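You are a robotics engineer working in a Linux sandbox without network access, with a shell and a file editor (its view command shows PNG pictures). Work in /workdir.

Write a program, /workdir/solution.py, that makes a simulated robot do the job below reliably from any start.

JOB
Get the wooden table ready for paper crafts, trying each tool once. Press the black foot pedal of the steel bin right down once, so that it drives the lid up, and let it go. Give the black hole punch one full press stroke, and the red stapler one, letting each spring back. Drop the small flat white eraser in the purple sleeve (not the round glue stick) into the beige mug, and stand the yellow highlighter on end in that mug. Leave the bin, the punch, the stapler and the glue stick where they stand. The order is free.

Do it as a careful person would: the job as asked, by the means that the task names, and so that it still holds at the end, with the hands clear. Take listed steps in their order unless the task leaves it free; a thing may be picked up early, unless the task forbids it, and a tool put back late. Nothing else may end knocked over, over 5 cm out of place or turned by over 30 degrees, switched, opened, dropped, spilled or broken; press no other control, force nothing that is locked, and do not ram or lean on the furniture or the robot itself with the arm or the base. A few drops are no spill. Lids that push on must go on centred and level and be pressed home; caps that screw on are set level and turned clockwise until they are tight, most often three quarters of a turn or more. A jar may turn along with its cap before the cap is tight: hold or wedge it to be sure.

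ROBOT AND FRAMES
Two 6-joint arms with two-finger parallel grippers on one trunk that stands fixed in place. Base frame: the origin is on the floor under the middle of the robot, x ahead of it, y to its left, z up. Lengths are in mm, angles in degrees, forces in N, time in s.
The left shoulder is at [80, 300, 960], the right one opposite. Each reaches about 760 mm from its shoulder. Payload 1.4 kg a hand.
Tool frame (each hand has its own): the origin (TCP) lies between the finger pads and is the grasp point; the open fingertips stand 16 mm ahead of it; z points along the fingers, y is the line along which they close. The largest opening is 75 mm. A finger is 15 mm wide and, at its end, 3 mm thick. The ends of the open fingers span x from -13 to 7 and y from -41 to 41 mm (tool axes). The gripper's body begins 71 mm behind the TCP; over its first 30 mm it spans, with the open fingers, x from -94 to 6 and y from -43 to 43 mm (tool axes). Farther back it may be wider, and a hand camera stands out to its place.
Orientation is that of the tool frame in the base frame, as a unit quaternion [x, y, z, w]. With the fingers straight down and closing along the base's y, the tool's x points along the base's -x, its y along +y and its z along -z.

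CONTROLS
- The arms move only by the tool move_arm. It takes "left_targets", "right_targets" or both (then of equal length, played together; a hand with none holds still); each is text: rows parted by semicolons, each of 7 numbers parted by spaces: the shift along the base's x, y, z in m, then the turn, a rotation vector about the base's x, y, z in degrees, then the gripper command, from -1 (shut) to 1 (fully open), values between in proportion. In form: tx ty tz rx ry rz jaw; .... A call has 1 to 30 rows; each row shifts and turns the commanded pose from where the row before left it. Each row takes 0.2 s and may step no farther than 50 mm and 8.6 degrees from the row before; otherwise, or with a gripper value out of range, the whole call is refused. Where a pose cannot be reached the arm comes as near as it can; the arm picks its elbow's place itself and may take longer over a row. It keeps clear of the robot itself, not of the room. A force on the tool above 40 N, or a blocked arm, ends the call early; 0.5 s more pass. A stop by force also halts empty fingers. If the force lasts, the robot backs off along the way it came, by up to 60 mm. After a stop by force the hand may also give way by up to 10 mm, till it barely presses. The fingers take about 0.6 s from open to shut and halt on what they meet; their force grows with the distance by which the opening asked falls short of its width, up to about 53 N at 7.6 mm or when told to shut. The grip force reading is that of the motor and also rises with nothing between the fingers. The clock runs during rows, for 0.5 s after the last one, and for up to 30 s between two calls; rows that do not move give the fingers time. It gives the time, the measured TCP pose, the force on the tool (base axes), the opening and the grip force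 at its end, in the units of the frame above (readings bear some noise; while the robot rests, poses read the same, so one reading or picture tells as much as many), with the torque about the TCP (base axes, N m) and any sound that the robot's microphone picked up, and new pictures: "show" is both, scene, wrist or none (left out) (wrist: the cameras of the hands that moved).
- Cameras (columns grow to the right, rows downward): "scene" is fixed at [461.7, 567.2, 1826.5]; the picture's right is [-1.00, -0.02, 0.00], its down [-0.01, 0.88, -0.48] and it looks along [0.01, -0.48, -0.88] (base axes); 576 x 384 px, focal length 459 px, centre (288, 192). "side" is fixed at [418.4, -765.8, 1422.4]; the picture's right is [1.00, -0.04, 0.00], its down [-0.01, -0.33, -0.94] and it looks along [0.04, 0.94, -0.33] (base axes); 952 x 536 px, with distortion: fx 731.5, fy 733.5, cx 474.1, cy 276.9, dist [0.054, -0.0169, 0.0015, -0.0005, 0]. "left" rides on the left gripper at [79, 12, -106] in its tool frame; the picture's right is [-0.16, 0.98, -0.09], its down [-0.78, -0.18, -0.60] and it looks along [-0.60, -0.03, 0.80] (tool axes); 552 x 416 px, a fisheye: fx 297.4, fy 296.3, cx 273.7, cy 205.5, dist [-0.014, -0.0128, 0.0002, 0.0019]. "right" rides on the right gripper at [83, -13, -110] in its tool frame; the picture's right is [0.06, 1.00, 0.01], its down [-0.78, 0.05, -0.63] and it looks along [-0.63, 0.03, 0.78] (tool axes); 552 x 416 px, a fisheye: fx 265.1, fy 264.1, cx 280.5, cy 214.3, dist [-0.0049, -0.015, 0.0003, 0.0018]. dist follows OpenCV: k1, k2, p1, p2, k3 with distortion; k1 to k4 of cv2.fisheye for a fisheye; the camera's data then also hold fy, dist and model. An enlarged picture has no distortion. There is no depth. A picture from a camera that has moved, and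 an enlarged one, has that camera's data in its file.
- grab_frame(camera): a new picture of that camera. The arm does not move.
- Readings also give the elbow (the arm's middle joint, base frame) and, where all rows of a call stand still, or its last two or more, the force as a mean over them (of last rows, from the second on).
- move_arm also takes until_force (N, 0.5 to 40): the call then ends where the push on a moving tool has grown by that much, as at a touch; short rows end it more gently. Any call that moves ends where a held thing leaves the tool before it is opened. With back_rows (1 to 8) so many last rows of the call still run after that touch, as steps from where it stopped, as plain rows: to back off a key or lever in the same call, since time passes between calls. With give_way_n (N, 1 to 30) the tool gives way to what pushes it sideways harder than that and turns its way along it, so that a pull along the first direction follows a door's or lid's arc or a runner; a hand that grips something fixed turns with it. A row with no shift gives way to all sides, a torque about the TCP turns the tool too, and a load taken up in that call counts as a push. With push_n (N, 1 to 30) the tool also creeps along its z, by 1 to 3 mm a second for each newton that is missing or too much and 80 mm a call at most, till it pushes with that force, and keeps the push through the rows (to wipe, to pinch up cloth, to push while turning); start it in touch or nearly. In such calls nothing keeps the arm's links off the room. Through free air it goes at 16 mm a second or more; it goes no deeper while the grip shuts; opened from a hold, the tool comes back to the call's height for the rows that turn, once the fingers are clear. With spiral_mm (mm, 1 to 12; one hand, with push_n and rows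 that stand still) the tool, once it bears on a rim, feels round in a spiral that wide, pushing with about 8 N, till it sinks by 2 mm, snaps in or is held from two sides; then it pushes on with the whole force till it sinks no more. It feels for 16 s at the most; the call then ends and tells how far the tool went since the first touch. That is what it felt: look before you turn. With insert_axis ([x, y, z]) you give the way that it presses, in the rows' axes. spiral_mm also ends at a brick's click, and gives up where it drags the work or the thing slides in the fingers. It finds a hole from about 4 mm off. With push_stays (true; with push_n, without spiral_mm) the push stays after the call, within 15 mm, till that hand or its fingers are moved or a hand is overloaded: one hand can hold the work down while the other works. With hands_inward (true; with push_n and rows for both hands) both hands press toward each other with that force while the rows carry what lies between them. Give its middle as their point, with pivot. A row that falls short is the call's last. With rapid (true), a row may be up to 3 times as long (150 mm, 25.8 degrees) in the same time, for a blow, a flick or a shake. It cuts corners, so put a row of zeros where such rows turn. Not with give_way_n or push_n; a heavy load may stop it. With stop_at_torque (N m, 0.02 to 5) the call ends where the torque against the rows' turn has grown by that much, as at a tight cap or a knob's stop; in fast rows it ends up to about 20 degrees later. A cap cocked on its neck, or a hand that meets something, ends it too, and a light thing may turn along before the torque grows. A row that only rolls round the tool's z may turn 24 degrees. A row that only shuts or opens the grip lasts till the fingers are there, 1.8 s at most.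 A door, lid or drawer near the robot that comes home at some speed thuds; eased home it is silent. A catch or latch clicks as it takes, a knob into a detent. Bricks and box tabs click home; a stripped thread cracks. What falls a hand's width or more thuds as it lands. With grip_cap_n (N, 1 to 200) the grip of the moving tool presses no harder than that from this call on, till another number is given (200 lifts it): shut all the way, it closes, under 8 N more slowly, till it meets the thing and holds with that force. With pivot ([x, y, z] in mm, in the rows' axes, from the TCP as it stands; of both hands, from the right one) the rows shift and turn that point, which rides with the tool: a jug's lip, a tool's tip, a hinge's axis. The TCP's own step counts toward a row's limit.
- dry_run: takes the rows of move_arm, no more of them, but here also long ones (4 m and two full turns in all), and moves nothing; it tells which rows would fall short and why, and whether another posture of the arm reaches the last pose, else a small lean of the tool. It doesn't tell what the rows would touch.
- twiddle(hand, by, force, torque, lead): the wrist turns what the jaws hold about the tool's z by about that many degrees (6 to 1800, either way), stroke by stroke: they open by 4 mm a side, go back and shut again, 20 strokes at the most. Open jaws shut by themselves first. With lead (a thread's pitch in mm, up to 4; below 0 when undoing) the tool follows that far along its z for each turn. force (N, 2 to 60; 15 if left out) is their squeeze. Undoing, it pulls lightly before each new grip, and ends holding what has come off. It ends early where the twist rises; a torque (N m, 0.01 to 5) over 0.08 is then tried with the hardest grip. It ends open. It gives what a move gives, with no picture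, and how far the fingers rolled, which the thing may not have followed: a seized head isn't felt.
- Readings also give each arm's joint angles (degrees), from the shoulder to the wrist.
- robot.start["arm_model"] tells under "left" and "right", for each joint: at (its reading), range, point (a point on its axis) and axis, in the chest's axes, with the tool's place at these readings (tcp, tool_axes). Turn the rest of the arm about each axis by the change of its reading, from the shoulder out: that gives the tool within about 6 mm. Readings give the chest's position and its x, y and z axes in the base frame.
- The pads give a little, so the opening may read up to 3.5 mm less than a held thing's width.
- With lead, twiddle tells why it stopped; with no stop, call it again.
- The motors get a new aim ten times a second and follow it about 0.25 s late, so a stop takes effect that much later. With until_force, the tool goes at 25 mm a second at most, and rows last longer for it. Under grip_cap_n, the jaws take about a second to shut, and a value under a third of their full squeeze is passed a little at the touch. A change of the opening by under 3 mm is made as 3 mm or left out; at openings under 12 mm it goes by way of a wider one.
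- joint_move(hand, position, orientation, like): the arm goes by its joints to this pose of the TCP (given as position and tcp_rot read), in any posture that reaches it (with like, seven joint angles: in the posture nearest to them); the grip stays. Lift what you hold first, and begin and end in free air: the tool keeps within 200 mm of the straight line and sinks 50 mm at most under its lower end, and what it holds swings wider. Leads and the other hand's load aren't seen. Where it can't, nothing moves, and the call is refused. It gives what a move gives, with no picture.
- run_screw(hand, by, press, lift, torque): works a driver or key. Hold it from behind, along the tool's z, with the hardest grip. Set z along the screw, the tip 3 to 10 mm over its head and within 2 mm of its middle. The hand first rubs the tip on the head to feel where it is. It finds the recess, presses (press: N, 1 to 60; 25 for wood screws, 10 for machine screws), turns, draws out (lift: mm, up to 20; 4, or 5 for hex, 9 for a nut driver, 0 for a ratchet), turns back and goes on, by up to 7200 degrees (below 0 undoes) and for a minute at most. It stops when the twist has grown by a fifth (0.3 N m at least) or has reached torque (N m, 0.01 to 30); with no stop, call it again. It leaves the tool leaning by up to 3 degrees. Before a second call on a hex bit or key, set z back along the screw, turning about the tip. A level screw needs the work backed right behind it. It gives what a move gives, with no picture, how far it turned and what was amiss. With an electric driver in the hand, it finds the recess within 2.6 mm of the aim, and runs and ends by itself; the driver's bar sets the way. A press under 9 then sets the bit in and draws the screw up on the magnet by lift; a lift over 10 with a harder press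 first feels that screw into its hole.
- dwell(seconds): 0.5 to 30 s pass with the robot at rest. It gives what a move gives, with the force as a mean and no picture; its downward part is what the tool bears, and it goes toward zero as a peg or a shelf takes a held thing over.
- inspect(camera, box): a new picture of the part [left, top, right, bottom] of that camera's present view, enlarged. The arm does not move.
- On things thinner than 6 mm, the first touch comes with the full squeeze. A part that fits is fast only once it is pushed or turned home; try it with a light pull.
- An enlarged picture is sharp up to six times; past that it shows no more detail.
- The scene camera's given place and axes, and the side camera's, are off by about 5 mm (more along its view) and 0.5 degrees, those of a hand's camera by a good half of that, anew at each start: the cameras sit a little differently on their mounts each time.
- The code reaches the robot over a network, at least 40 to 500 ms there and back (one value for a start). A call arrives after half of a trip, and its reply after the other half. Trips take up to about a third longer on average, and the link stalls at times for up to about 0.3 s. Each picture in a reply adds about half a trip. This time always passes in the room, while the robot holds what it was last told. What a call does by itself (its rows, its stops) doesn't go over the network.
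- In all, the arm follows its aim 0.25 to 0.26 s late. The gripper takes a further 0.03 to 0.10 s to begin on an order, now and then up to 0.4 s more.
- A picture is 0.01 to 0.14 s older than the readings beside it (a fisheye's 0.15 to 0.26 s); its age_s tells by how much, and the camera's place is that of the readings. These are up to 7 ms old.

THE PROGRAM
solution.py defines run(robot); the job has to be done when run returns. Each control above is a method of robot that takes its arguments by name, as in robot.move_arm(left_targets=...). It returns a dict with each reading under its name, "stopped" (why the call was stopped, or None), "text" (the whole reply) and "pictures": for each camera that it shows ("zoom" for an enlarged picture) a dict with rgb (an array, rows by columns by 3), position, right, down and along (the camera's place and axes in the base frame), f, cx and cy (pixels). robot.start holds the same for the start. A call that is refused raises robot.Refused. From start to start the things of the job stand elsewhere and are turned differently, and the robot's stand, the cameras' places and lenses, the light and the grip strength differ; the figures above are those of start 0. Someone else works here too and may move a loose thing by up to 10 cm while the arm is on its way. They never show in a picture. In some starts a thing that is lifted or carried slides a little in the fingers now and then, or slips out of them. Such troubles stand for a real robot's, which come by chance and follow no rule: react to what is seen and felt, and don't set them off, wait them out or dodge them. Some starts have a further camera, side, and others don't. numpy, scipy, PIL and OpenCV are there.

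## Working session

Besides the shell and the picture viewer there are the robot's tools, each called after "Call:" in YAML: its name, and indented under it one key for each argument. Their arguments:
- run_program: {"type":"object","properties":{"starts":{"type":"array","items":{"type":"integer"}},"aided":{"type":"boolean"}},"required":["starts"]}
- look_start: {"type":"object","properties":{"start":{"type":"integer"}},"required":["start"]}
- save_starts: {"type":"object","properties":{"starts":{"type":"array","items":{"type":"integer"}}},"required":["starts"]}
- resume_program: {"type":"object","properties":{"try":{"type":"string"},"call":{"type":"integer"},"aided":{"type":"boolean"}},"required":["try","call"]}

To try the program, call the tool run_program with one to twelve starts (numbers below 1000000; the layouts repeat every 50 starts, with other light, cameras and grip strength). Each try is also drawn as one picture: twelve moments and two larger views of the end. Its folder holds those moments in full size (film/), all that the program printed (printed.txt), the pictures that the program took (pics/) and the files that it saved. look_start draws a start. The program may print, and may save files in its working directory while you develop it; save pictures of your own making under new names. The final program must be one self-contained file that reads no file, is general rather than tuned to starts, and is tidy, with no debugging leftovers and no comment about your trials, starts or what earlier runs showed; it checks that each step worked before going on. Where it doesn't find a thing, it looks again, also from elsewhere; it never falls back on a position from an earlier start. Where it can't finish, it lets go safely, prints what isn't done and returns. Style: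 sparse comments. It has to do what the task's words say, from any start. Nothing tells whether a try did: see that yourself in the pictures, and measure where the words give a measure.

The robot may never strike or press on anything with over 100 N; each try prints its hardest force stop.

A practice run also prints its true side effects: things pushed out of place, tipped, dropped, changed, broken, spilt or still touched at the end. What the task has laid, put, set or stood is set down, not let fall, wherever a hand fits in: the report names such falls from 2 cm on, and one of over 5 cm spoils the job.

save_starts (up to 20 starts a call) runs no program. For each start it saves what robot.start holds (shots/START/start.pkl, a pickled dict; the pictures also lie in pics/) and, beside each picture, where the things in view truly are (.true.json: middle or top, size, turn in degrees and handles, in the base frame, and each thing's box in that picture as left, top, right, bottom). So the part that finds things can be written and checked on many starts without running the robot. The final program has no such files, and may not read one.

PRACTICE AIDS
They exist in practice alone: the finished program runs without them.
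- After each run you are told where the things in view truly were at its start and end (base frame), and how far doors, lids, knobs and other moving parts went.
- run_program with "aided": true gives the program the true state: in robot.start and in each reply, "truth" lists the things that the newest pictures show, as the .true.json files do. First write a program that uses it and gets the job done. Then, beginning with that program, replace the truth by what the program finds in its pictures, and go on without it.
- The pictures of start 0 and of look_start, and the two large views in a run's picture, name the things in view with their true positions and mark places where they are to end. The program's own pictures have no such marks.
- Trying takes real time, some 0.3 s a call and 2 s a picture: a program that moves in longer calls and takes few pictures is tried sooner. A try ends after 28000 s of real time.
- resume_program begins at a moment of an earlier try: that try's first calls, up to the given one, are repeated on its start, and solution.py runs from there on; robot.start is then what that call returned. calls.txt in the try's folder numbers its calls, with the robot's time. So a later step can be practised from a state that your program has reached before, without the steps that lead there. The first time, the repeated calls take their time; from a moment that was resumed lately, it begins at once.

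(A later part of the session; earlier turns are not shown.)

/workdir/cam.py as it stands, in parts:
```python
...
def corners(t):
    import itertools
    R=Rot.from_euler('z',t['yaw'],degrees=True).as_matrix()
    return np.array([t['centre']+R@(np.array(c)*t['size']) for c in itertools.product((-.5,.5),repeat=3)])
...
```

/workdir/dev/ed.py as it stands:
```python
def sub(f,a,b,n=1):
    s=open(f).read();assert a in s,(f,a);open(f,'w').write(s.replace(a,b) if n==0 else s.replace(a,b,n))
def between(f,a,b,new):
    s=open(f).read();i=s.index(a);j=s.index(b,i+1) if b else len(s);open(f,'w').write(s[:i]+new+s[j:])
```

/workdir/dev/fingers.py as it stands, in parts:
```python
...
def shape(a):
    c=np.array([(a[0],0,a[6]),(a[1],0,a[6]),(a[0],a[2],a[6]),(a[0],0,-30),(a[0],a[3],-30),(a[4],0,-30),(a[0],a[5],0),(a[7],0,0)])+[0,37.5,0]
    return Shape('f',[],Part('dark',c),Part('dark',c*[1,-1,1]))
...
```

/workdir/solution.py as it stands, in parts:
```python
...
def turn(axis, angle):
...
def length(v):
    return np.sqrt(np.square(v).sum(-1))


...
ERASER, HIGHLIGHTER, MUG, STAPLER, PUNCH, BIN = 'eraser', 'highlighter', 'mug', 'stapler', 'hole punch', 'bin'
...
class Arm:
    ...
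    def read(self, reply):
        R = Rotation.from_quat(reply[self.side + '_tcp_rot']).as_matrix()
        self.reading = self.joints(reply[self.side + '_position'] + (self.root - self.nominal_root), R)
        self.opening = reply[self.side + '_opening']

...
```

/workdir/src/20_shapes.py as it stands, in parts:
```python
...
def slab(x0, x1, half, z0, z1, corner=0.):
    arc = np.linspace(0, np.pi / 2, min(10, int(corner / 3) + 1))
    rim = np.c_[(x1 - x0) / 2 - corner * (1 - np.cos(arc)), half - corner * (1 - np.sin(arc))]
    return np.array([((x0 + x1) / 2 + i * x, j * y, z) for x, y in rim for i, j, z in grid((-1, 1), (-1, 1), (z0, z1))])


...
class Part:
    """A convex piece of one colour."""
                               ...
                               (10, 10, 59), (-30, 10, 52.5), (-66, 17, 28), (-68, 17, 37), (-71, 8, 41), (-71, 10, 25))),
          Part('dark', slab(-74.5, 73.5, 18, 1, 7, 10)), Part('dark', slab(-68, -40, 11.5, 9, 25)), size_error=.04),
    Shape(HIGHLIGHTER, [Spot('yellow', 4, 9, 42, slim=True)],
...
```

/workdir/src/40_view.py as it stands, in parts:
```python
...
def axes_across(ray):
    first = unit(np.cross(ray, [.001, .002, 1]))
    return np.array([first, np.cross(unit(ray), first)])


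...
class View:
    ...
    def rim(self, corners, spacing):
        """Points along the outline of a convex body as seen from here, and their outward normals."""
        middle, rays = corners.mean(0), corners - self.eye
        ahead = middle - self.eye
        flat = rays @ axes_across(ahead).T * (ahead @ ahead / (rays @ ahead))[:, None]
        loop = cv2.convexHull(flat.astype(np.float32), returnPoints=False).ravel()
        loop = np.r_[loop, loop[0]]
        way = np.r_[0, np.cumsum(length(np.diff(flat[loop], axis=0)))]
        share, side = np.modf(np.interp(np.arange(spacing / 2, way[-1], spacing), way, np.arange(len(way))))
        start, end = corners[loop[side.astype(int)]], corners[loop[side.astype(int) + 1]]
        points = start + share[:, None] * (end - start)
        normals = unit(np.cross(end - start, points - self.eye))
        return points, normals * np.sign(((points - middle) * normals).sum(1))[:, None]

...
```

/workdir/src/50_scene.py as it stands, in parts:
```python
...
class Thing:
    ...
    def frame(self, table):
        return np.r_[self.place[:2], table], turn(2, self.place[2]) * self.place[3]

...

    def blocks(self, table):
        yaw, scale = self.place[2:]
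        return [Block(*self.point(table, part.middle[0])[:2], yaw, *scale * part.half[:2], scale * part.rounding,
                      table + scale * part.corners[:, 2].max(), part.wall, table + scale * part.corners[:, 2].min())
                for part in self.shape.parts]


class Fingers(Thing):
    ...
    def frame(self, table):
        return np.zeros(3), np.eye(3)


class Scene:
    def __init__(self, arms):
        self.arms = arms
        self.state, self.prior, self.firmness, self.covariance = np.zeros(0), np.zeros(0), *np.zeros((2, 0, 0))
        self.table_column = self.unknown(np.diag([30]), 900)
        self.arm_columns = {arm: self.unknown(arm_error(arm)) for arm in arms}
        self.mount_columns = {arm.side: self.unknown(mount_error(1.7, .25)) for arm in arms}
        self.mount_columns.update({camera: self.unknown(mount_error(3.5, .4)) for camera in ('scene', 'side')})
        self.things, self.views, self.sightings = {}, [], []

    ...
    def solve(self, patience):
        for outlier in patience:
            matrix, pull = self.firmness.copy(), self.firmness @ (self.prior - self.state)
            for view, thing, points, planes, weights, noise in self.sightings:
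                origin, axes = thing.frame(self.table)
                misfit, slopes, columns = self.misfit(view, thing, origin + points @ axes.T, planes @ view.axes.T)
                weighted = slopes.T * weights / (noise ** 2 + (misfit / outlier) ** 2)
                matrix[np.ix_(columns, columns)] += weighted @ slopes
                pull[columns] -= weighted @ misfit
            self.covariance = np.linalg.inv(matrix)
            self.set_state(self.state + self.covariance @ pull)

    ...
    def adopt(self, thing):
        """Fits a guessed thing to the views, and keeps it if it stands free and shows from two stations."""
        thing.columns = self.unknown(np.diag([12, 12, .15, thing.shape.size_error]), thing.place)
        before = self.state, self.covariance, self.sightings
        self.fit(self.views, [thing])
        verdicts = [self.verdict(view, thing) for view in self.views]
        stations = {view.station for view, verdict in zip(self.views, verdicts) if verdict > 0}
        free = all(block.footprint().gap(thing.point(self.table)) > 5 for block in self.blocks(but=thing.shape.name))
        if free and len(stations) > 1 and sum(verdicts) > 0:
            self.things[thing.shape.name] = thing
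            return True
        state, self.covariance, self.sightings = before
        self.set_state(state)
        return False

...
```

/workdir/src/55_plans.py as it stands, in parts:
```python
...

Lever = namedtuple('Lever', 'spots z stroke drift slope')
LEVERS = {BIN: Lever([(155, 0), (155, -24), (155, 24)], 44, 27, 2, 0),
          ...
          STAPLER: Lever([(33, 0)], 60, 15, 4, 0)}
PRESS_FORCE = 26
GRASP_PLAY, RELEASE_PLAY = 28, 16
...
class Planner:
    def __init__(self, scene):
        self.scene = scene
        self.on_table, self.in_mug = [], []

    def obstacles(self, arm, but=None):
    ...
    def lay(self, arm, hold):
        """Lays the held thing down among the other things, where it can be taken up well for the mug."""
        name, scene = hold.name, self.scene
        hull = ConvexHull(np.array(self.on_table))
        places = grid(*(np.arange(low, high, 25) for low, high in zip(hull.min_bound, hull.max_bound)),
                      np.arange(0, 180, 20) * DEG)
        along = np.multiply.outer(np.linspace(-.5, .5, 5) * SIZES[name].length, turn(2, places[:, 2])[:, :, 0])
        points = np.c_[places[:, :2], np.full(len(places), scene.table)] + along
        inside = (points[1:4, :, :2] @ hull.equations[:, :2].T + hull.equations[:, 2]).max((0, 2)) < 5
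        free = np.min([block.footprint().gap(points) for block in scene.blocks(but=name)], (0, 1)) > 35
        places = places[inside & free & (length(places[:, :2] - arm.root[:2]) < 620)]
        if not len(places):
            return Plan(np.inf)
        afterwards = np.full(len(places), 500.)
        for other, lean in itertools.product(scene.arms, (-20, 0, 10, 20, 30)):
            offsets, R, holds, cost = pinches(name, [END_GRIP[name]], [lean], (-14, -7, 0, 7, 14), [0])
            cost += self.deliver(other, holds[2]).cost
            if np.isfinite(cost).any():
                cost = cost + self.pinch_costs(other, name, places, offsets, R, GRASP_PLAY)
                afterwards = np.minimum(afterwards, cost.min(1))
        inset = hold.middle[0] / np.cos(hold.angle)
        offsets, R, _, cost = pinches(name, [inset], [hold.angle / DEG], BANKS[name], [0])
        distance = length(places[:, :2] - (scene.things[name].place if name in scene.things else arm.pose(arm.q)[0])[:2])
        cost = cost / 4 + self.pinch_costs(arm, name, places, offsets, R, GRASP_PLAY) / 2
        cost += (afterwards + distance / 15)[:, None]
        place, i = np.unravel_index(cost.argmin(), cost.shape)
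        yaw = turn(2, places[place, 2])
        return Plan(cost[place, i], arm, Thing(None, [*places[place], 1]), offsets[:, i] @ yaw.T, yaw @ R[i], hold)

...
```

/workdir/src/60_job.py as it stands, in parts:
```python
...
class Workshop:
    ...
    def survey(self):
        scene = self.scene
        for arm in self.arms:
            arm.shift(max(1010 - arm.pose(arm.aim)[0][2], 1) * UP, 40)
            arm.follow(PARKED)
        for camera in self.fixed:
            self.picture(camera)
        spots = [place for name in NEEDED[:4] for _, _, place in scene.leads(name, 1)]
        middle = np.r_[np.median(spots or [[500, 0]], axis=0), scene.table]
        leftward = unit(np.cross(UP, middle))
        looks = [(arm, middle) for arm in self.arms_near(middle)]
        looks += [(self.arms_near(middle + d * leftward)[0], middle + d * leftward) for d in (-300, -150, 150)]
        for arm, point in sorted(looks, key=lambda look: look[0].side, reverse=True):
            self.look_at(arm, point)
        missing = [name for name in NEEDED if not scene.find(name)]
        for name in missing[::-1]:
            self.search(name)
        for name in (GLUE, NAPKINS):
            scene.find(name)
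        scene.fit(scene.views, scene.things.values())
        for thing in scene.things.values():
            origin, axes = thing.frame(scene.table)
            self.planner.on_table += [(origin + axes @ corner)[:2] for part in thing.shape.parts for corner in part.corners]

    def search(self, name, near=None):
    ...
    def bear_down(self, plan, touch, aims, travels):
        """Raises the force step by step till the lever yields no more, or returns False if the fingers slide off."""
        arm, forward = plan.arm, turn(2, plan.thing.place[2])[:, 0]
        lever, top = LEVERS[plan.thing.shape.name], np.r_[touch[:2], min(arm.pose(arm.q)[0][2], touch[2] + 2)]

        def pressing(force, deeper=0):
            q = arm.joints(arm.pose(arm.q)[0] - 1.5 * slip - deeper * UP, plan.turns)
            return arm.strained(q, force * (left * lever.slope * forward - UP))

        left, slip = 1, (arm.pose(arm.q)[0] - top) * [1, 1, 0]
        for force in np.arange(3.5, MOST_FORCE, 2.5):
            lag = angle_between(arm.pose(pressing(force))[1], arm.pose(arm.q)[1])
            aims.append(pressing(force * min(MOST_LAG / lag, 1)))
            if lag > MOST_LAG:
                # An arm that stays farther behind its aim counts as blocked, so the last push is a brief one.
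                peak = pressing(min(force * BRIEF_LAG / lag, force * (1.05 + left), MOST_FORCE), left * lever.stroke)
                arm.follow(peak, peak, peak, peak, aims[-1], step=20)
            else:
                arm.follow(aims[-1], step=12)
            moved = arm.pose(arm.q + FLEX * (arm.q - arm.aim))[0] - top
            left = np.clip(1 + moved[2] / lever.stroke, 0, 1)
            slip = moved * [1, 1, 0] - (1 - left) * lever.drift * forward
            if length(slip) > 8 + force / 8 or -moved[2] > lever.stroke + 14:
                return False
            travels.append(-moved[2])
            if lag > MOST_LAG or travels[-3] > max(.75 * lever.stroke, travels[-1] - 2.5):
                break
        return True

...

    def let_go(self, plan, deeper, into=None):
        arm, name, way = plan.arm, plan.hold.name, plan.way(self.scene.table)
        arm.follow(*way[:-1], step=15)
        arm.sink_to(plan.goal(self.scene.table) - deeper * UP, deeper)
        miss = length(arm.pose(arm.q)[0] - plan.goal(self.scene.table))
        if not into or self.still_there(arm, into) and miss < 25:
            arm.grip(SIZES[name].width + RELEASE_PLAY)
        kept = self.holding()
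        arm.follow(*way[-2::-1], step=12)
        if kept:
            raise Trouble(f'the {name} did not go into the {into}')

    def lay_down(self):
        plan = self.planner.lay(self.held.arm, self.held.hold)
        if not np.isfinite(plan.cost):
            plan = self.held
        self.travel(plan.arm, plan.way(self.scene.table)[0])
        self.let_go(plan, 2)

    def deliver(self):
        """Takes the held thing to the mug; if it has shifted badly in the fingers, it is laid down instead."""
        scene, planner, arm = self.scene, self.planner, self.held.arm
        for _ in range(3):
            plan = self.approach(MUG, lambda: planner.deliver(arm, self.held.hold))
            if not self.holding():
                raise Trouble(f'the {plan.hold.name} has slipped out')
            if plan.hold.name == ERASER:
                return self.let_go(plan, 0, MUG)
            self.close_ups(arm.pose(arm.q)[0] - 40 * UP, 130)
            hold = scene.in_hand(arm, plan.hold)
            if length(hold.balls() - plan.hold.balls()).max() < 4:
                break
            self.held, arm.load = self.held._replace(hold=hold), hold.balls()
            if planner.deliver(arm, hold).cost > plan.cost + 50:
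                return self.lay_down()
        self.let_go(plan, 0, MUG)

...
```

```bash
cd /workdir && python3 dev/sum.py runs/023_* | cut -c1-900; grep -n "plan hole" -A16 runs/023_start63/notes.txt | cut -c1-170; tail -45 runs/023_start63/notes.txt | cut -c1-170; grep -n "blocked" -B8 -A8 runs/023_start86/notes.txt | cut -c1-190
```

```text
023_start100 bin:r73t41(6.5@21.0 F[23.4, 25.2] x4 tr27.9) hol:l64t46(16.0@13.5 F[18.5] x15 tr18.1) sta:l49t25(9.0@18.5 F[23.5] x6 tr16.3) era:l54t20 mug:l51t45  [ 2. -4.1 0. ] true [ 3.5 -3.9 354. ]  hig:l64t30 {[119|26] TROUBLE the left arm stopped in row 6 (left hand): the held thing } hig:l54t20 mug:l38t70 mug:l38t67 upright | Done. [158
023_start123 bin:r40t28(6.5@23.5 F[28.5] x5 tr30.8) hol:l72t50(16.0@13.5 F[16.0] x14 tr15.) sta:l51t35(9.0@21.0 F[23.5] x3 tr14.4) era:l54t10 mug:l52t45  [ -9.9 -11.6 140. ] true [-10.3 -11.8 143. ]  hig:l69t28 {[121|26] TROUBLE the left arm stopped in row 6 (left hand): the held thing } hig:l46t31 mug:l7t58 mug:l7t57 upright | Done. [160
023_start129 bin:r52t27(6.5@21.0 F[28.5] x7 tr31.1) hol:r79t50(16.0@16.0 F[19.9, 24.0] x13 tr15.3) sta:r51t35(9.0@21.0 F[23.5] x12 tr14.8) {[83|16] depths stapler SLID [-0.5 -0.2  2.4  3.9  6.4  8.4 11.1 14.8]} era:l64t30 mug:l56t45  [ -2.1 0.3 340. ] true [ 2.3 -1.2 338. ]  hig:l146t41 {[121|28] LAY} hig:l50t21 mug:l32t68 mug:l17t66 upright | Done. [167
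023_start63 {[22|7] find bin False } bin:r36t22(6.5@23.5 F[28.5] x4 tr33.3) hol:r76t40(3.0@!!! F[6.0] x9 tr-3.8) {[60|16] depths hole punch SLID [-3.8]} {[61|16] TROUBLE the hole punch went down by only -4 mm} hol:r77t40(16.0@16.0 F[20.8, 22.0] x19 tr19.1) {[79|19] depths hole punch SLID [-1.1  1.6  4.8 10.5 15.3 17.1 19.1]} sta:r41t25(9.0@18.5 F[23.5] x1 tr19.8) {[105|25] find eraser False } {[110|28] in place eraser False } era:r67t20 mug:r62t60 {[137|39] shows eraser False} {[139|41] shows eraser False} {[139|41] shows eraser False}  [ -8. -0.7 350. ] true [-6.1 -0.7 5. ]  hig:l110t20 {[155|45] LAY} hig:l55t20 mug:l45t69 upright | Done. [202
023_start64 bin:r63t40(6.5@21.0 F[23.3, 27.3] x6 tr29.2) hol:r84t51(16.0@16.0 F[19.0, 25.0] x12 tr11.5) sta:r49t30(9.0@18.5 F[23.5] x6 tr13.1) era:l65t21 mug:l58t50  [ 5.5 -7.4 160. ] true [ 6. -7.2 160. ]  hig:l103t20 {[127|28] LAY} hig:l42t11 mug:l34t79 upright | Done. [165
023_start80 bin:r70t41(6.5@21.0 F[22.9, 25.3] x7 tr26.5) hol:l113t61(16.0@13.5 F[16.7, 22.0] x12 tr12.8) sta:r68t40(9.0@21.0 F[21.9, 27.5] x-0 tr13.7) era:l74t30 mug:l65t65  [ 3.9 -3.2 190. ] true [ 2.9 -2. 186. ]  hig:l98t30 mug:l41t59 mug:l42t57 upright | Done. [148
023_start83 bin:r46t27(6.5@21.0 F[28.5] x6 tr29.3) hol:l66t45(16.0@16.0 F[21.0] x13 tr15.3) sta:r44t30(9.0@18.5 F[28.5] x-0 tr15.1) era:l51t20 mug:l46t25  [ 0. 0. 350.] true [ -0.5 -1.4 350. ]  {[114|26] in place highlighter False } hig:l80t30 mug:l41t64 mug:l35t58 upright | Done. [147
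023_start86 bin:r50t32(6.5@23.5 F[28.5] x3 tr34.7) hol:l131t70 {[63|14] TROUBLE the left arm stopped in row 9 (left hand): the arm was bloc} sta:r72t46(9.0@21.0 F[22.0, 25.3] x-2 tr15.) {[90|20] in place eraser False } era:l194t42 {[109|23] TROUBLE the left arm stopped in row 6 (left hand): the held thing } era:l158t42 mug:l68t70  [ 6.5 -13. 180. ] true [ 6.4 -12.5 178. ]  hig:l36t21 mug:l23t69 upright | Done. [167
29:[54|15] plan hole punch right cost 76 tilt 40 bank -38 None True [  27.2   53.8   41.6   44.7   -2.6 -101.8]
30-[55|15]    at [ 2.3  2.  18.7] rot 0 lag 0 aimz -5 open 0.0 [-12.3, -5.5, -3.5] -0.0  F=[] 
31-[56|15]    at [ 0.3 -1.2 12. ] rot 1 lag 1 aimz -9 open 0.0 [-4.6, -2.0, 1.4] -0.0  F=[] 
32-[58|16]    at [ 4.8 -7.4  4.6] rot 3 lag 3 aimz -16 open 0.0 [5.6, 3.8, 5.4] 0.0  F=[] 
33-[59|16]    at [6.2 1.  3.1] rot 1 lag 6 aimz -33 open 0.0 [-4.1, -1.2, 0.7] -0.0  F=[3.5] 
34-[60|16]    at [ 8.8  0.8 -1.7] rot 2 lag 10 aimz -53 open 0.0 [4.0, 2.1, 6.1] 3.0  F=[6.] 
35-[60|16] depths hole punch SLID [-3.8]
36-[61|16]    at [ 3.4 19.  49.8] rot 1 lag 1 aimz 7 open 0.0 [1.0, 0.2, -1.3] -0.0  F=[] 
37-[61|16] TROUBLE the hole punch went down by only -4 mm
38-[65|18] in place hole punch True {'sta': 2, 'hig': 0, 'era': 0, 'mug': 0, 'hol': 1, 'bin': 2, 'glu': 1, 'nap': 1} err(2,-3,-1,0)
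39:[65|18] plan hole punch right cost 77 tilt 40 bank 38 None True [ 18.3  54.3  41.8  43.9   2.7 101.8]
40-[66|18]    at [ 1.6  2.9 13.6] rot 1 lag 1 aimz 0 open 0.0 [-9.3, -2.5, -2.8] -0.0  F=[] 
41-[67|18]    at [-0.2 -2.1 11.6] rot 0 lag 0 aimz -3 open 0.0 [-10.8, -3.4, -3.3] -0.0  F=[] 
42-[68|18]    at [ 0.2 -1.7  6.6] rot 0 lag 0 aimz 2 open 0.0 [2.9, 1.0, 0.8] -0.0  F=[] 
43-[69|18]    at [-0.5 -1.1  3.9] rot 1 lag 1 aimz 5 open 0.0 [9.4, 3.5, 3.0] -0.0  F=[] 
44-[71|19]    at [ 2.4 -1.1  2.8] rot 1 lag 1 aimz -1 open 0.0 [8.2, 2.0, 3.0] -0.0  F=[] 
45-[72|19]    at [3.1 1.4 0.5] rot 1 lag 6 aimz -32 open 0.0 [-7.5, -2.3, 1.1] -0.0  F=[3.5] 
46-[73|19]    at [ 6.4  1.8 -4. ] rot 1 lag 10 aimz -53 open 0.0 [4.6, 0.9, 7.1] 3.2  F=[6.] 
47-[74|19]    at [ 6.6  3.  -9.2] rot 2 lag 14 aimz -74 open 0.0 [-5.8, -1.3, 6.1] 5.6  F=[8.5] 
48-[75|19]    at [ 11.8   4.3 -16.7] rot 2 lag 18 aimz -92 open 0.0 [3.1, 1.5, 11.5] 10.4  F=[11.] 
49-[76|19]    at [ 15.3   5.8 -23.5] rot 2 lag 22 aimz -112 open 0.0 [-2.1, 0.8, 13.0] 14.5  F=[13.5] 
50-[77|19]    at [ 16.5   6.6 -27.5] rot 2 lag 27 aimz -133 open 0.0 [-3.8, -0.3, 13.4] 16.0  F=[16.] 
51-[78|19]    at [ 17.7   8.2 -31.5] rot 3 lag 31 aimz -150 open 0.0 [-3.4, 0.2, 17.9] 16.0  F=[18.5] 
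52-[79|19]    at [ 18.8   8.6 -33.5] rot 3 lag 35 aimz -166 open 0.0 [-2.0, 1.5, 21.3] 16.0  F=[20.8 22. ] 
53-[79|19] depths hole punch SLID [-1.1  1.6  4.8 10.5 15.3 17.1 19.1]
54-[80|19]    at [ 4.1 19.9 50.8] rot 1 lag 1 aimz 6 open 0.0 [9.1, 3.2, 3.2] -0.0  F=[] 
55-[84|21] in place stapler True {'sta': 2, 'hig': 1, 'era': 2, 'mug': 0, 'hol': 2, 'bin': 1, 'glu': 0, 'nap': 1} err(4,-4,-1,-0)
[142|42] shows eraser True
[142|42] on floor [ -8.   -0.7 350. ] true [-6.1 -0.7  5. ] eye [ -50.1 -159.2  373.2]
[147|44] in place highlighter True {'sta': 2, 'hig': 2, 'mug': 1, 'hol': 1, 'bin': 2, 'glu': 0, 'nap': 0} err(2,-4,-1,-1)
[147|44] plan highlighter left cost 110 tilt 20 bank 0 -20 False [-3.7 47.3 53.  60.4 -5.5 15.4]
[148|44]    at [-4.6  3.1 21.5] rot 0 lag 0 aimz 0 open 45.0 [11.2, -0.6, 3.3] 
[149|44]    at [-1.3 -0.1  3.3] rot 0 lag 0 aimz -5 open 45.0 [8.1, 1.2, 6.4] 
[150|44]    at [-1.3 -0.1  2.9] rot 0 lag 0 aimz -10 open 45.0 [4.9, 0.7, 5.9] 
[152|45]    at [-0.1 -0.8  2.9] rot 0 lag 0 aimz -10 open 25.0 [4.4, 0.5, 5.8] 
[153|45]    at [-0.1 -0.6  2.6] rot 0 lag 0 aimz -14 open 25.0 [7.6, -0.5, 8.4] 
[154|45]    at [ 0.4 -1.1  2.7] rot 1 lag 1 aimz -14 open 16.1 [4.7, 0.2, 7.0] 
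[155|45]       truth highlighter [532.0, 271.0, 908.0] -> [521.0, 272.0, 965.0] -20.0 1
[155|45] LAY
[156|45]       truth highlighter [521.0, 272.0, 965.0] -> [521.0, 275.0, 959.0] -59.0 6
[157|45]       truth highlighter [521.0, 275.0, 959.0] -> [525.0, 270.0, 923.0] -60.0 6
[158|45]       truth highlighter [525.0, 270.0, 923.0] -> [529.0, 261.0, 913.0] -60.0 6
[167|48] find highlighter [530.8 258.9   5.2   1. ] err(2,-3,-1,-0)
[172|50] in place highlighter True {'sta': 1, 'mug': 1, 'hol': 1, 'bin': 1, 'glu': 0, 'nap': 0, 'hig': 2} err(2,-3,-1,-0)
[172|50] plan highlighter left cost 55 tilt 20 bank 0 20 True [  12.7   31.2   85.9   56.7  -19.1 -108.2]
[173|50]    at [-5.6  2.2 27.2] rot 1 lag 1 aimz -6 open 45.0 [0.2, 1.0, 1.5] 
[174|50]    at [-0.6  1.8  2.5] rot 1 lag 1 aimz -10 open 45.0 [4.7, 2.8, 5.1] 
[175|50]    at [-0.8  1.5  2.4] rot 1 lag 1 aimz -14 open 45.0 [2.3, 4.3, 7.2] 
[176|50]    at [-0.7  1.5  2.4] rot 2 lag 2 aimz -15 open 45.0 [2.1, 3.7, 7.2] 
[177|50]    at [-0.5  1.   2.8] rot 2 lag 2 aimz -15 open 45.0 [5.4, 6.7, 6.3] 
[179|51]    at [-0.4 -2.6  1.9] rot 1 lag 1 aimz -14 open 24.7 [-1.8, 1.8, 4.3] 
[180|51]    at [-0.3 -2.4  1.6] rot 1 lag 1 aimz -18 open 24.7 [-4.2, 2.0, 4.9] 
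[181|51]    at [-0.3 -2.3  1.7] rot 1 lag 1 aimz -18 open 24.7 [-6.0, 1.5, 5.2] 
[182|51]    at [-0.2 -1.9  1.4] rot 1 lag 1 aimz -18 open 25.0 [-8.1, 1.4, 5.9] 
[183|51]    at [-0.2 -1.7  1.3] rot 1 lag 1 aimz -18 open 25.0 [-7.4, 1.4, 5.1] 
[184|51]       truth highlighter [529.0, 262.0, 908.0] -> [535.0, 259.0, 909.0] -60.0 1
[184|51]    at [4.4 2.4 1.5] rot 2 lag 2 aimz -18 open 14.8 [-6.7, -0.5, 4.4] 
[185|51]       truth highlighter [535.0, 259.0, 909.0] -> [525.0, 265.0, 956.0] -60.0 1
[185|51]    at [-6.7 -1.9 50.3] rot 1 lag 1 aimz 9 open 14.8 [-0.3, -1.0, -2.2] 
[186|51]       truth highlighter [525.0, 265.0, 956.0] -> [585.0, 105.0, 1084.0] 1.0 91
[190|54] in place mug True {'sta': 3, 'mug': 3, 'hol': 1, 'bin': 2, 'glu': 2, 'nap': 0} err(2,-4,-1,1)
[190|54] plan mug left cost 45 tilt 69 bank 3 20 True [ -7.7  27.3  86.8   7.1 -46.9  26.7]
[192|56] in hand highlighter [43.2  0.  24.5] 20 -> [45.4  0.  26.7] 21 true [47.2 -0.1 28.5]
[193|56]       truth highlighter [586.0, 104.0, 1084.0] -> [587.0, 110.0, 978.0] 1.0 91
[193|56]    at [-1.8 -2.  16.3] rot 0 lag 0 aimz -1 open 14.8 [7.2, -1.4, 3.0] 
[194|56]       truth highlighter [587.0, 110.0, 978.0] -> [592.0, 107.0, 978.0] -12.0 94
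[194|56]    at [-2.5 -4.7 15.1] rot 3 lag 3 aimz -17 open 14.8 [8.3, -2.0, 3.3] 
[195|56]       truth highlighter [592.0, 107.0, 978.0] -> [589.0, 110.0, 978.0] -9.0 94
[195|56]    at [-0.6 -1.2 14.6] rot 4 lag 4 aimz -16 open 14.8 [6.8, -1.5, 2.9] 
[198|58]       truth highlighter [589.0, 110.0, 978.0] -> [583.0, 123.0, 975.0] -49.0 109
[198|58]    at [0.2 4.3 4.8] rot 2 lag 2 aimz -6 open 33.0 [1.3, -0.6, 0.4] 
[202|59] shows highlighter True
33-[55|14]    at [2.2 1.8 1.4] rot 1 lag 7 aimz -45 open 0.0 [-8.9, 3.7, 0.8] 0.1  F=[3.5] 
34-[56|14]    at [ 3.5  1.6 -2.5] rot 1 lag 12 aimz -74 open 0.0 [0.9, 1.1, 4.6] 2.8  F=[6.] 
35-[57|14]    at [ 3.6  1.7 -8. ] rot 1 lag 17 aimz -103 open 0.0 [6.8, -3.9, 8.8] 6.0  F=[8.5] 
36-[58|14]    at [  7.4   2.2 -15.3] rot 1 lag 22 aimz -129 open 0.0 [5.2, -2.1, 11.5] 9.9  F=[11.] 
37-[59|14]    at [  8.    1.7 -19.4] rot 1 lag 28 aimz -158 open 0.0 [0.4, 0.6, 11.4] 12.1  F=[13.5] 
38-[60|14]    at [ 11.3   2.1 -27.6] rot 2 lag 32 aimz -179 open 0.0 [2.8, -1.6, 15.1] 16.0  F=[16.] 
39-[62|14]    at [10.5 -1.7 40.8] rot 1 lag 7 aimz 27 open 0.0 [-0.4, 0.1, -0.9] -0.0  F=[17.6 23.1] 
40-[63|14]    at [10.6 -1.5  8.6] rot 2 lag 9 aimz 39 open 0.0 [2.5, -1.5, 0.5] -0.0  F=[] 
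41:[63|14] TROUBLE the left arm stopped in row 9 (left hand): the arm was blocked; the commanded pose is now the measured one
42-[68|16] in place stapler True {'sta': 2, 'hig': 1, 'era': 2, 'mug': 1, 'hol': 2, 'bin': 1, 'glu': 1, 'nap': 2} err(2,2,2,1)
43-[68|16] plan stapler right cost 72 tilt 46 bank -46 None True [ 33.9  56.8  36.9  42.7 -15.7 -69. ]
44-[69|16]    at [-1.4  3.3 17.8] rot 1 lag 1 aimz -4 open 0.0 [-8.8, -6.4, -2.9] -0.0  F=[] 
45-[70|16]    at [-0.1 -1.6  3.8] rot 1 lag 1 aimz 0 open 0.0 [4.4, 4.4, 1.0] -0.0  F=[] 
46-[71|16]    at [ 0.1 -1.2  3.3] rot 1 lag 1 aimz 1 open 0.0 [-4.0, -2.2, -2.2] -0.0  F=[] 
47-[73|17]    at [ 2.  -0.1  1.2] rot 1 lag 1 aimz -3 open 0.0 [6.1, 4.6, 3.0] -0.0  F=[] 
48-[74|17]    at [ 0.5  1.7 -0.6] rot 1 lag 6 aimz -30 open 0.0 [9.1, 6.4, 5.5] -0.0  F=[3.5] 
49-[75|17]    at [-0.2  1.7 -2.4] rot 0 lag 10 aimz -52 open 0.0 [-5.0, -2.8, 2.3] -0.0  F=[6.] 
```

```bash
cd /workdir && python3 - <<'E'
exec(open('/workdir/dev/ed.py').read())
f='src/55_plans.py'
between(f,"Lever = namedtuple","PRESS_FORCE","""Lever = namedtuple('Lever', 'spots z stroke drift slope leeway')
LEVERS = {BIN: Lever([(155, 0), (155, -24), (155, 24)], 44, 27, 2, 0, (12, 14)),
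          PUNCH: Lever([(33, 0), (33, -18), (33, 18), (33, -34), (33, 34)], 67, 17, 8, .14, (11, 11)),
          STAPLER: Lever([(33, 0)], 60, 15, 4, 0, (11, 8))}
""")
sub(f,"        self.on_table, self.in_mug = [], []\n","        self.in_mug = []\n")
sub(f,"ConvexHull(np.array(self.on_table))","ConvexHull(np.vstack(scene.on_table)[:, :2])")
f='src/60_job.py'
sub(f,"""        for thing in scene.things.values():
            origin, axes = thing.frame(scene.table)
            self.planner.on_table += [(origin + axes @ corner)[:2] for part in thing.shape.parts for corner in part.corners]
""","")
sub(f,"arm, forward = plan.arm, turn(2, plan.thing.place[2])[:, 0]","arm, (forward, aside, _) = plan.arm, turn(2, plan.thing.place[2]).T")
sub(f,"if length(slip) > 8 + force / 8 or","if max(abs(slip @ np.c_[forward, aside]) - lever.leeway) > force / 8 or")
sub(f,"""                    self.lay_down()
            except Trouble as trouble:""","""                    self.lay_down()
            except (Trouble, self.robot.Refused) as trouble:""")
sub(f,"""    def let_go(self, plan, deeper, into=None):
        arm, name, way = plan.arm, plan.hold.name, plan.way(self.scene.table)
""","""    def let_go(self, plan, into=None):
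        arm, name, way, deeper = plan.arm, plan.hold.name, plan.way(self.scene.table), 0 if into else 2
""")
sub(f,"self.let_go(plan, 2)","self.let_go(plan)")
sub(f,"self.let_go(plan, 0, MUG)","self.let_go(plan, MUG)",0)
f='src/50_scene.py'
sub(f,"self.things, self.views, self.sightings = {}, [], []","self.things, self.views, self.sightings, self.on_table = {}, [], [], []")
sub(f,"""            self.things[thing.shape.name] = thing
""","""            self.things[thing.shape.name] = thing
            self.on_table += thing.corners(self.table)
""")
sub(f,"""    def blocks(self, table):
        yaw, scale""","""    def corners(self, table):
        origin, axes = self.frame(table)
        return [origin + part.corners @ axes.T for part in self.shape.parts]

    def blocks(self, table):
        yaw, scale""")
sub(f,"""            origin, axes = thing.frame(self.table)
            for part in thing.shape.parts:
                points, normals = view.rim(origin + part.corners @ axes.T, 6)
""","""            for corners in thing.corners(self.table):
                points, normals = view.rim(corners, 6)
""")
f='src/40_view.py'
sub(f,"flat = rays @ axes_across(ahead).T * (ahead @ ahead / (rays @ ahead))[:, None]","flat = rays @ axes_across(ahead).T / np.maximum(rays @ ahead / (ahead @ ahead), .05)[:, None]")
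E
./mk.sh; grep -n on_table dev/*.py; awk 'length>120{print FILENAME": "FNR": "length}' src/*.py; python3 -m pyflakes solution.py 2>&1 | head
```

```text
1559 solution.py
dev/ptest.py:9:        og,ax=th.frame(0);pl.on_table+=list((og+np.vstack([p.corners for p in th.shape.parts])@ax.T)[:,:2])
src/20_shapes.py: 49: 122
src/20_shapes.py: 62: 121
src/20_shapes.py: 76: 123
src/40_view.py: 122: 122
src/50_scene.py: 146: 123
src/50_scene.py: 242: 121
src/50_scene.py: 244: 129
src/50_scene.py: 273: 122
src/50_scene.py: 275: 126
src/50_scene.py: 343: 123
src/55_plans.py: 158: 121
python3.13: No module named pyflakes
```

```bash
cd /workdir && for s in 100 123 86; do echo == $s; grep -n "held thing" -B8 -A6 runs/023_start$s/notes.txt | cut -c1-170; done; grep -n "find eraser False" -B3 -A6 runs/023_start63/notes.txt | cut -c1-200;  grep -n "in place highlighter False" -B3 -A3 runs/023_start83/notes.txt | cut -c1-200; grep -n "in place eraser False" -B3 -A3 runs/023_start86/notes.txt | cut -c1-200
```

```text
== 100
83-[110|25]    at [ 7.1  2.1 26.8] rot 1 lag 1 aimz -6 open 45.2 [0.7, -1.6, 2.8] 
84-[111|25]    at [1.2 2.1 1.4] rot 1 lag 1 aimz -9 open 45.2 [0.3, -2.7, 5.2] 
85-[112|25]    at [0.  2.3 1.2] rot 1 lag 1 aimz -12 open 45.2 [1.5, -4.1, 7.1] 
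86-[113|25]    at [-0.1  2.   1.2] rot 1 lag 1 aimz -14 open 45.2 [0.1, -4.8, 7.5] 
87-[114|25]    at [-0.2  1.9  1.3] rot 2 lag 2 aimz -14 open 45.2 [-1.0, -4.8, 5.8] 
88-[116|26]       truth highlighter [487.0, 368.0, 909.0] -> [482.0, 376.0, 909.0] -121.0 1
89-[116|26]    at [-3.5 -2.3  0.7] rot 2 lag 2 aimz -13 open 16.0 [0.9, -3.8, 5.8] 
90-[117|26]       truth highlighter [482.0, 376.0, 909.0] -> [473.0, 364.0, 909.0] -122.0 0
91:[119|26] TROUBLE the left arm stopped in row 6 (left hand): the held thing left the tool; the commanded pose is now the measured one
92-[124|29] find highlighter [472.2 364.1   4.2   1. ] err(-1,0,-1,0)
93-[128|31] in place highlighter True {'sta': 2, 'mug': 2, 'hol': 2, 'bin': 2, 'glu': 1, 'nap': 0, 'hig': 1} err(-1,0,-1,-0)
94-[128|31] plan highlighter left cost 54 tilt 20 bank 0 20 True [-11.3  18.2 103.7  54.2  19.6 101.3]
95-[129|31]    at [ 3.7  2.1 29.9] rot 1 lag 1 aimz -8 open 44.5 [-0.6, -1.2, 2.7] 
96-[130|31]    at [0.4 0.9 1.1] rot 1 lag 1 aimz -11 open 44.5 [0.3, -1.3, 5.1] 
97-[131|31]    at [0.3 0.9 1. ] rot 1 lag 1 aimz -14 open 44.5 [0.6, -2.8, 5.3] 
== 123
85-[113|26]    at [-2.4  1.9 -0. ] rot 2 lag 2 aimz -13 open 25.2 [-4.1, -0.6, 3.3] 
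86-[114|26]    at [-2.2  2.   0.1] rot 2 lag 2 aimz -15 open 25.2 [1.1, -2.0, 7.0] 
87-[115|26]    at [-1.4  2.2  0.5] rot 2 lag 2 aimz -16 open 25.2 [4.4, -1.1, 3.6] 
88-[116|26]    at [-1.3  1.8  0.6] rot 3 lag 3 aimz -16 open 25.2 [3.1, 0.1, 4.5] 
89-[117|26]    at [-1.1  1.8  0.6] rot 3 lag 3 aimz -16 open 25.1 [4.6, -0.4, 3.0] 
90-[118|26]       truth highlighter [582.0, 398.0, 902.0] -> [575.0, 402.0, 902.0] -112.0 15
91-[118|26]    at [-0.5  0.5 -0.7] rot 3 lag 3 aimz -15 open 16.0 [2.9, -0.7, 2.8] 
92-[119|26]       truth highlighter [575.0, 402.0, 902.0] -> [566.0, 401.0, 902.0] -114.0 18
93:[121|26] TROUBLE the left arm stopped in row 6 (left hand): the held thing left the tool; the commanded pose is now the measured one
94-[126|29] find highlighter [563.5 403.4   4.3   1. ] err(-3,2,-1,1)
95-[130|31] in place highlighter True {'sta': 1, 'mug': 2, 'hol': 1, 'bin': 1, 'glu': 2, 'nap': 1, 'hig': 2} err(-2,2,-1,0)
96-[130|31] plan highlighter left cost 46 tilt 31 bank 10 30 True [ -7.2  30.8  94.   36.8  26.  107.9]
97-[131|31]    at [ 8.  -0.5 32.7] rot 1 lag 1 aimz -12 open 44.7 [1.1, -0.8, 2.0] 
98-[132|31]    at [-1.2 -1.2  2.8] rot 2 lag 2 aimz -16 open 44.7 [-2.3, 0.2, 4.2] 
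99-[133|31]    at [-0.9 -0.8  2.5] rot 2 lag 2 aimz -21 open 44.9 [-1.4, -0.6, 5.4] 
== 86
72-[102|23]    at [-2.4 -1.9  5.2] rot 2 lag 2 aimz -26 open 54.0 [7.7, -3.0, 9.7] 
73-[103|23]    at [-0.4 -2.5  4.8] rot 3 lag 3 aimz -26 open 54.0 [2.9, -0.7, 6.8] 
74-[104|23]    at [-0.9 -1.6  5. ] rot 3 lag 3 aimz -26 open 54.0 [3.9, -0.7, 7.7] 
75-[105|23]    at [-0.7 -1.5  5. ] rot 3 lag 3 aimz -26 open 54.0 [4.8, -1.4, 6.3] 
76-[106|23]       truth eraser [634.0, 35.0, 910.0] -> [631.0, 30.0, 910.0] 125.0 0
77-[106|23]    at [-3.4 -4.7  1.4] rot 4 lag 4 aimz -23 open 22.7 [6.4, -3.1, 4.7] 
78-[107|23]       truth eraser [631.0, 30.0, 910.0] -> [622.0, 37.0, 910.0] 109.0 0
79-[109|23]    at [26.5 47.5 14.4] rot 11 lag 1 aimz 10 open 0.0 [12.0, -6.1, 2.3] 
80:[109|23] TROUBLE the left arm stopped in row 6 (left hand): the held thing left the tool; the commanded pose is now the measured one
81-[114|26] find eraser [623.9  39.3   1.9   1. ] err(2,2,2,1)
82-[118|28] in place eraser True {'sta': 2, 'hig': 1, 'mug': 1, 'hol': 2, 'bin': 2, 'glu': 0, 'nap': 0, 'era': 1} err(2,2,2,1)
83-[118|28] plan eraser left cost 158 tilt 42 bank 15 -40 True [-24.8  50.9  53.   34.1  -5.6  28.8]
84-[119|28]    at [ 5.5  5.1 37.9] rot 2 lag 2 aimz -17 open 50.1 [0.5, -0.1, 1.9] 
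85-[120|28]    at [0.4 0.1 5.5] rot 2 lag 2 aimz -25 open 50.1 [5.1, -1.7, 6.8] 
86-[121|28]    at [0.3 0.2 5.3] rot 2 lag 2 aimz -30 open 50.1 [2.8, -1.2, 8.6] 
69-[98|22]    at [  1.4   8.5 -29.1] rot 2 lag 23 aimz -93 open 0.0 [-5.4, -0.5, 21.6] 9.0  F=[23.5] 
70-[98|22] depths stapler  [ 3.1  4.9  6.7  9.1 11.8 14.9 18.  18.7 19.8]
71-[99|22]    at [  1.4   8.5 -29.1] rot 2 lag 23 aimz -93 open 0.0 [-3.1, -1.2, 21.8] 9.0  F=[] 
72:[105|25] find eraser False 
73-[110|28] find eraser [454.5 -31.3   0.9   1. ] err(2,-3,-1,0)
74-[110|28] in place eraser False {'sta': 6, 'hig': 2, 'mug': 4, 'hol': 4, 'bin': 1, 'glu': 1, 'nap': 1, 'era': 5} err(2,-3,-1,0)
75-[114|30] in place eraser True {'sta': 2, 'hig': 0, 'mug': 0, 'hol': 2, 'bin': 1, 'glu': 0, 'nap': 1, 'era': 2} err(1,-3,-2,-0)
76-[114|30] plan eraser right cost 67 tilt 20 bank 0 -20 True [ 35.7  35.9  71.3  53.7   6.2 -17.3]
77-[115|30]    at [-3.6 -1.  29.1] rot 1 lag 1 aimz -7 open 50.4 [1.6, -0.2, 2.3] 
78-[116|30]    at [-0.9 -0.6 -0.7] rot 1 lag 1 aimz -9 open 50.4 [1.0, 0.6, 6.4] 
83-[108|23] on floor [  0.   0. 350.] true [ -0.5  -1.4 350. ] eye [-29.5 -24.5 289.9]
84-[110|23]       truth highlighter [489.0, 351.0, 909.0] -> [545.0, 352.0, 909.0] -28.0 0
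85-[114|26] find highlighter [544.3 353.7   5.8   1. ] err(-1,2,-0,0)
86:[114|26] in place highlighter False {'sta': 2, 'mug': 2, 'hol': 1, 'bin': 2, 'glu': 2, 'nap': 2, 'hig': 2} err(-1,2,-0,0)
87-[118|28] in place highlighter True {'sta': 1, 'mug': 1, 'hol': 1, 'bin': 1, 'glu': 1, 'nap': 1, 'hig': 1} err(-1,1,-0,0)
88-[118|28] plan highlighter left cost 80 tilt 30 bank 0 30 True [  25.8   26.1   97.2   47.5  -28.7 -108.8]
89-[119|28]    at [-7.5  3.6 25.7] rot 1 lag 1 aimz -4 open 45.2 [0.5, 0.2, 1.9] 
60-[86|17]       truth eraser [549.0, 67.0, 910.0] -> [556.0, 64.0, 910.0] 87.0 0
61-[87|17]       truth eraser [556.0, 64.0, 910.0] -> [634.0, 35.0, 910.0] 93.0 0
62-[90|20] find eraser [635.6  35.7   1.6   1. ] err(2,1,2,1)
63:[90|20] in place eraser False {'sta': 3, 'hig': 2, 'mug': 2, 'hol': 3, 'bin': 3, 'glu': 1, 'nap': 1, 'era': 2} err(2,1,2,1)
64-[94|22] in place eraser True {'sta': 1, 'hig': 1, 'mug': 1, 'hol': 2, 'bin': 1, 'glu': 0, 'nap': 1, 'era': 1} err(1,1,2,1)
65-[94|22] plan eraser left cost 194 tilt 42 bank 15 -40 False [-25.1  59.4  37.   42.2  -9.   32.7]
66-[95|22]    at [ 2.3  5.9 28.2] rot 1 lag 1 aimz -8 open 73.9 [0.3, 1.0, 2.3] 
```

```bash
cd /workdir && python3 - <<'E'
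exec(open('/workdir/dev/ed.py').read())
f='src/20_shapes.py'
sub(f,"""          Part('dark', slab(-74.5, 73.5, 18, 1, 7, 10)), Part('dark', slab(-68, -40, 11.5, 9, 25)), size_error=.04),""",
"""          Part('dark', slab(-74.5, 73.5, 18, 1, 7, 10)), Part('dark', slab(-68, -40, 11.5, 9, 25)), size_error=.04),""")
E
for x in "20_shapes.py 49" "20_shapes.py 62" "20_shapes.py 76" "40_view.py 122" "50_scene.py 146" "50_scene.py 242" "50_scene.py 244" "50_scene.py 273" "50_scene.py 275" "50_scene.py 343" "55_plans.py 158"; do set -- $x; sed -n "$2p" src/$1; done
```

```text
                               (10, 10, 59), (-30, 10, 52.5), (-66, 17, 28), (-68, 17, 37), (-71, 8, 41), (-71, 10, 25))),
          Part('dark', slab(126, 174, 46, 35, 44, 12)), Part('dark', drum(124.5, 0, 24)), Part(None, drum(122, 24, 375)),
OPEN_FINGERS = Shape('fingers', [Spot('dark', 0, 0, 0)], Part('dark', OPEN_FINGER), Part('dark', OPEN_FINGER * [1, -1, 1]))
        inner, outer = (self.colour(outline.colours, self.project(outline.points + d * outline.normals) + shifts[:, None],
        slopes = np.c_[normals @ (thing.point(1) - thing.point(0)), np.c_[-normals, np.cross(normals, rays)] @ view.slopes]
        floor, blind, half = self.things[MUG].point(self.table, z=MUG_FLOOR), self.mouth(view), np.array(SIZES[name]) / 2
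        for yaw, face in itertools.product(np.arange(0, 360, 10) * DEG, [*turn(1, [0, -90 * DEG, 90 * DEG]), turn(0, 90 * DEG)]):
            swing = max(swing + swings, key=lambda s: sum(evidence for evidence, _ in fits(s, slide, flip)) - abs(s) / 10)
            slide, flip = max(grid(range(-96, 49, 3), (0, 180)), key=lambda c: match(shifts, swing, *c) - abs(c[0]) ** .5 / 2)
            rivals = [other for other in SHAPES if other is not shape and other.spots[0].colour == spot.colour == 'purple']
        distance = length(places[:, :2] - (scene.things[name].place if name in scene.things else arm.pose(arm.q)[0])[:2])
```

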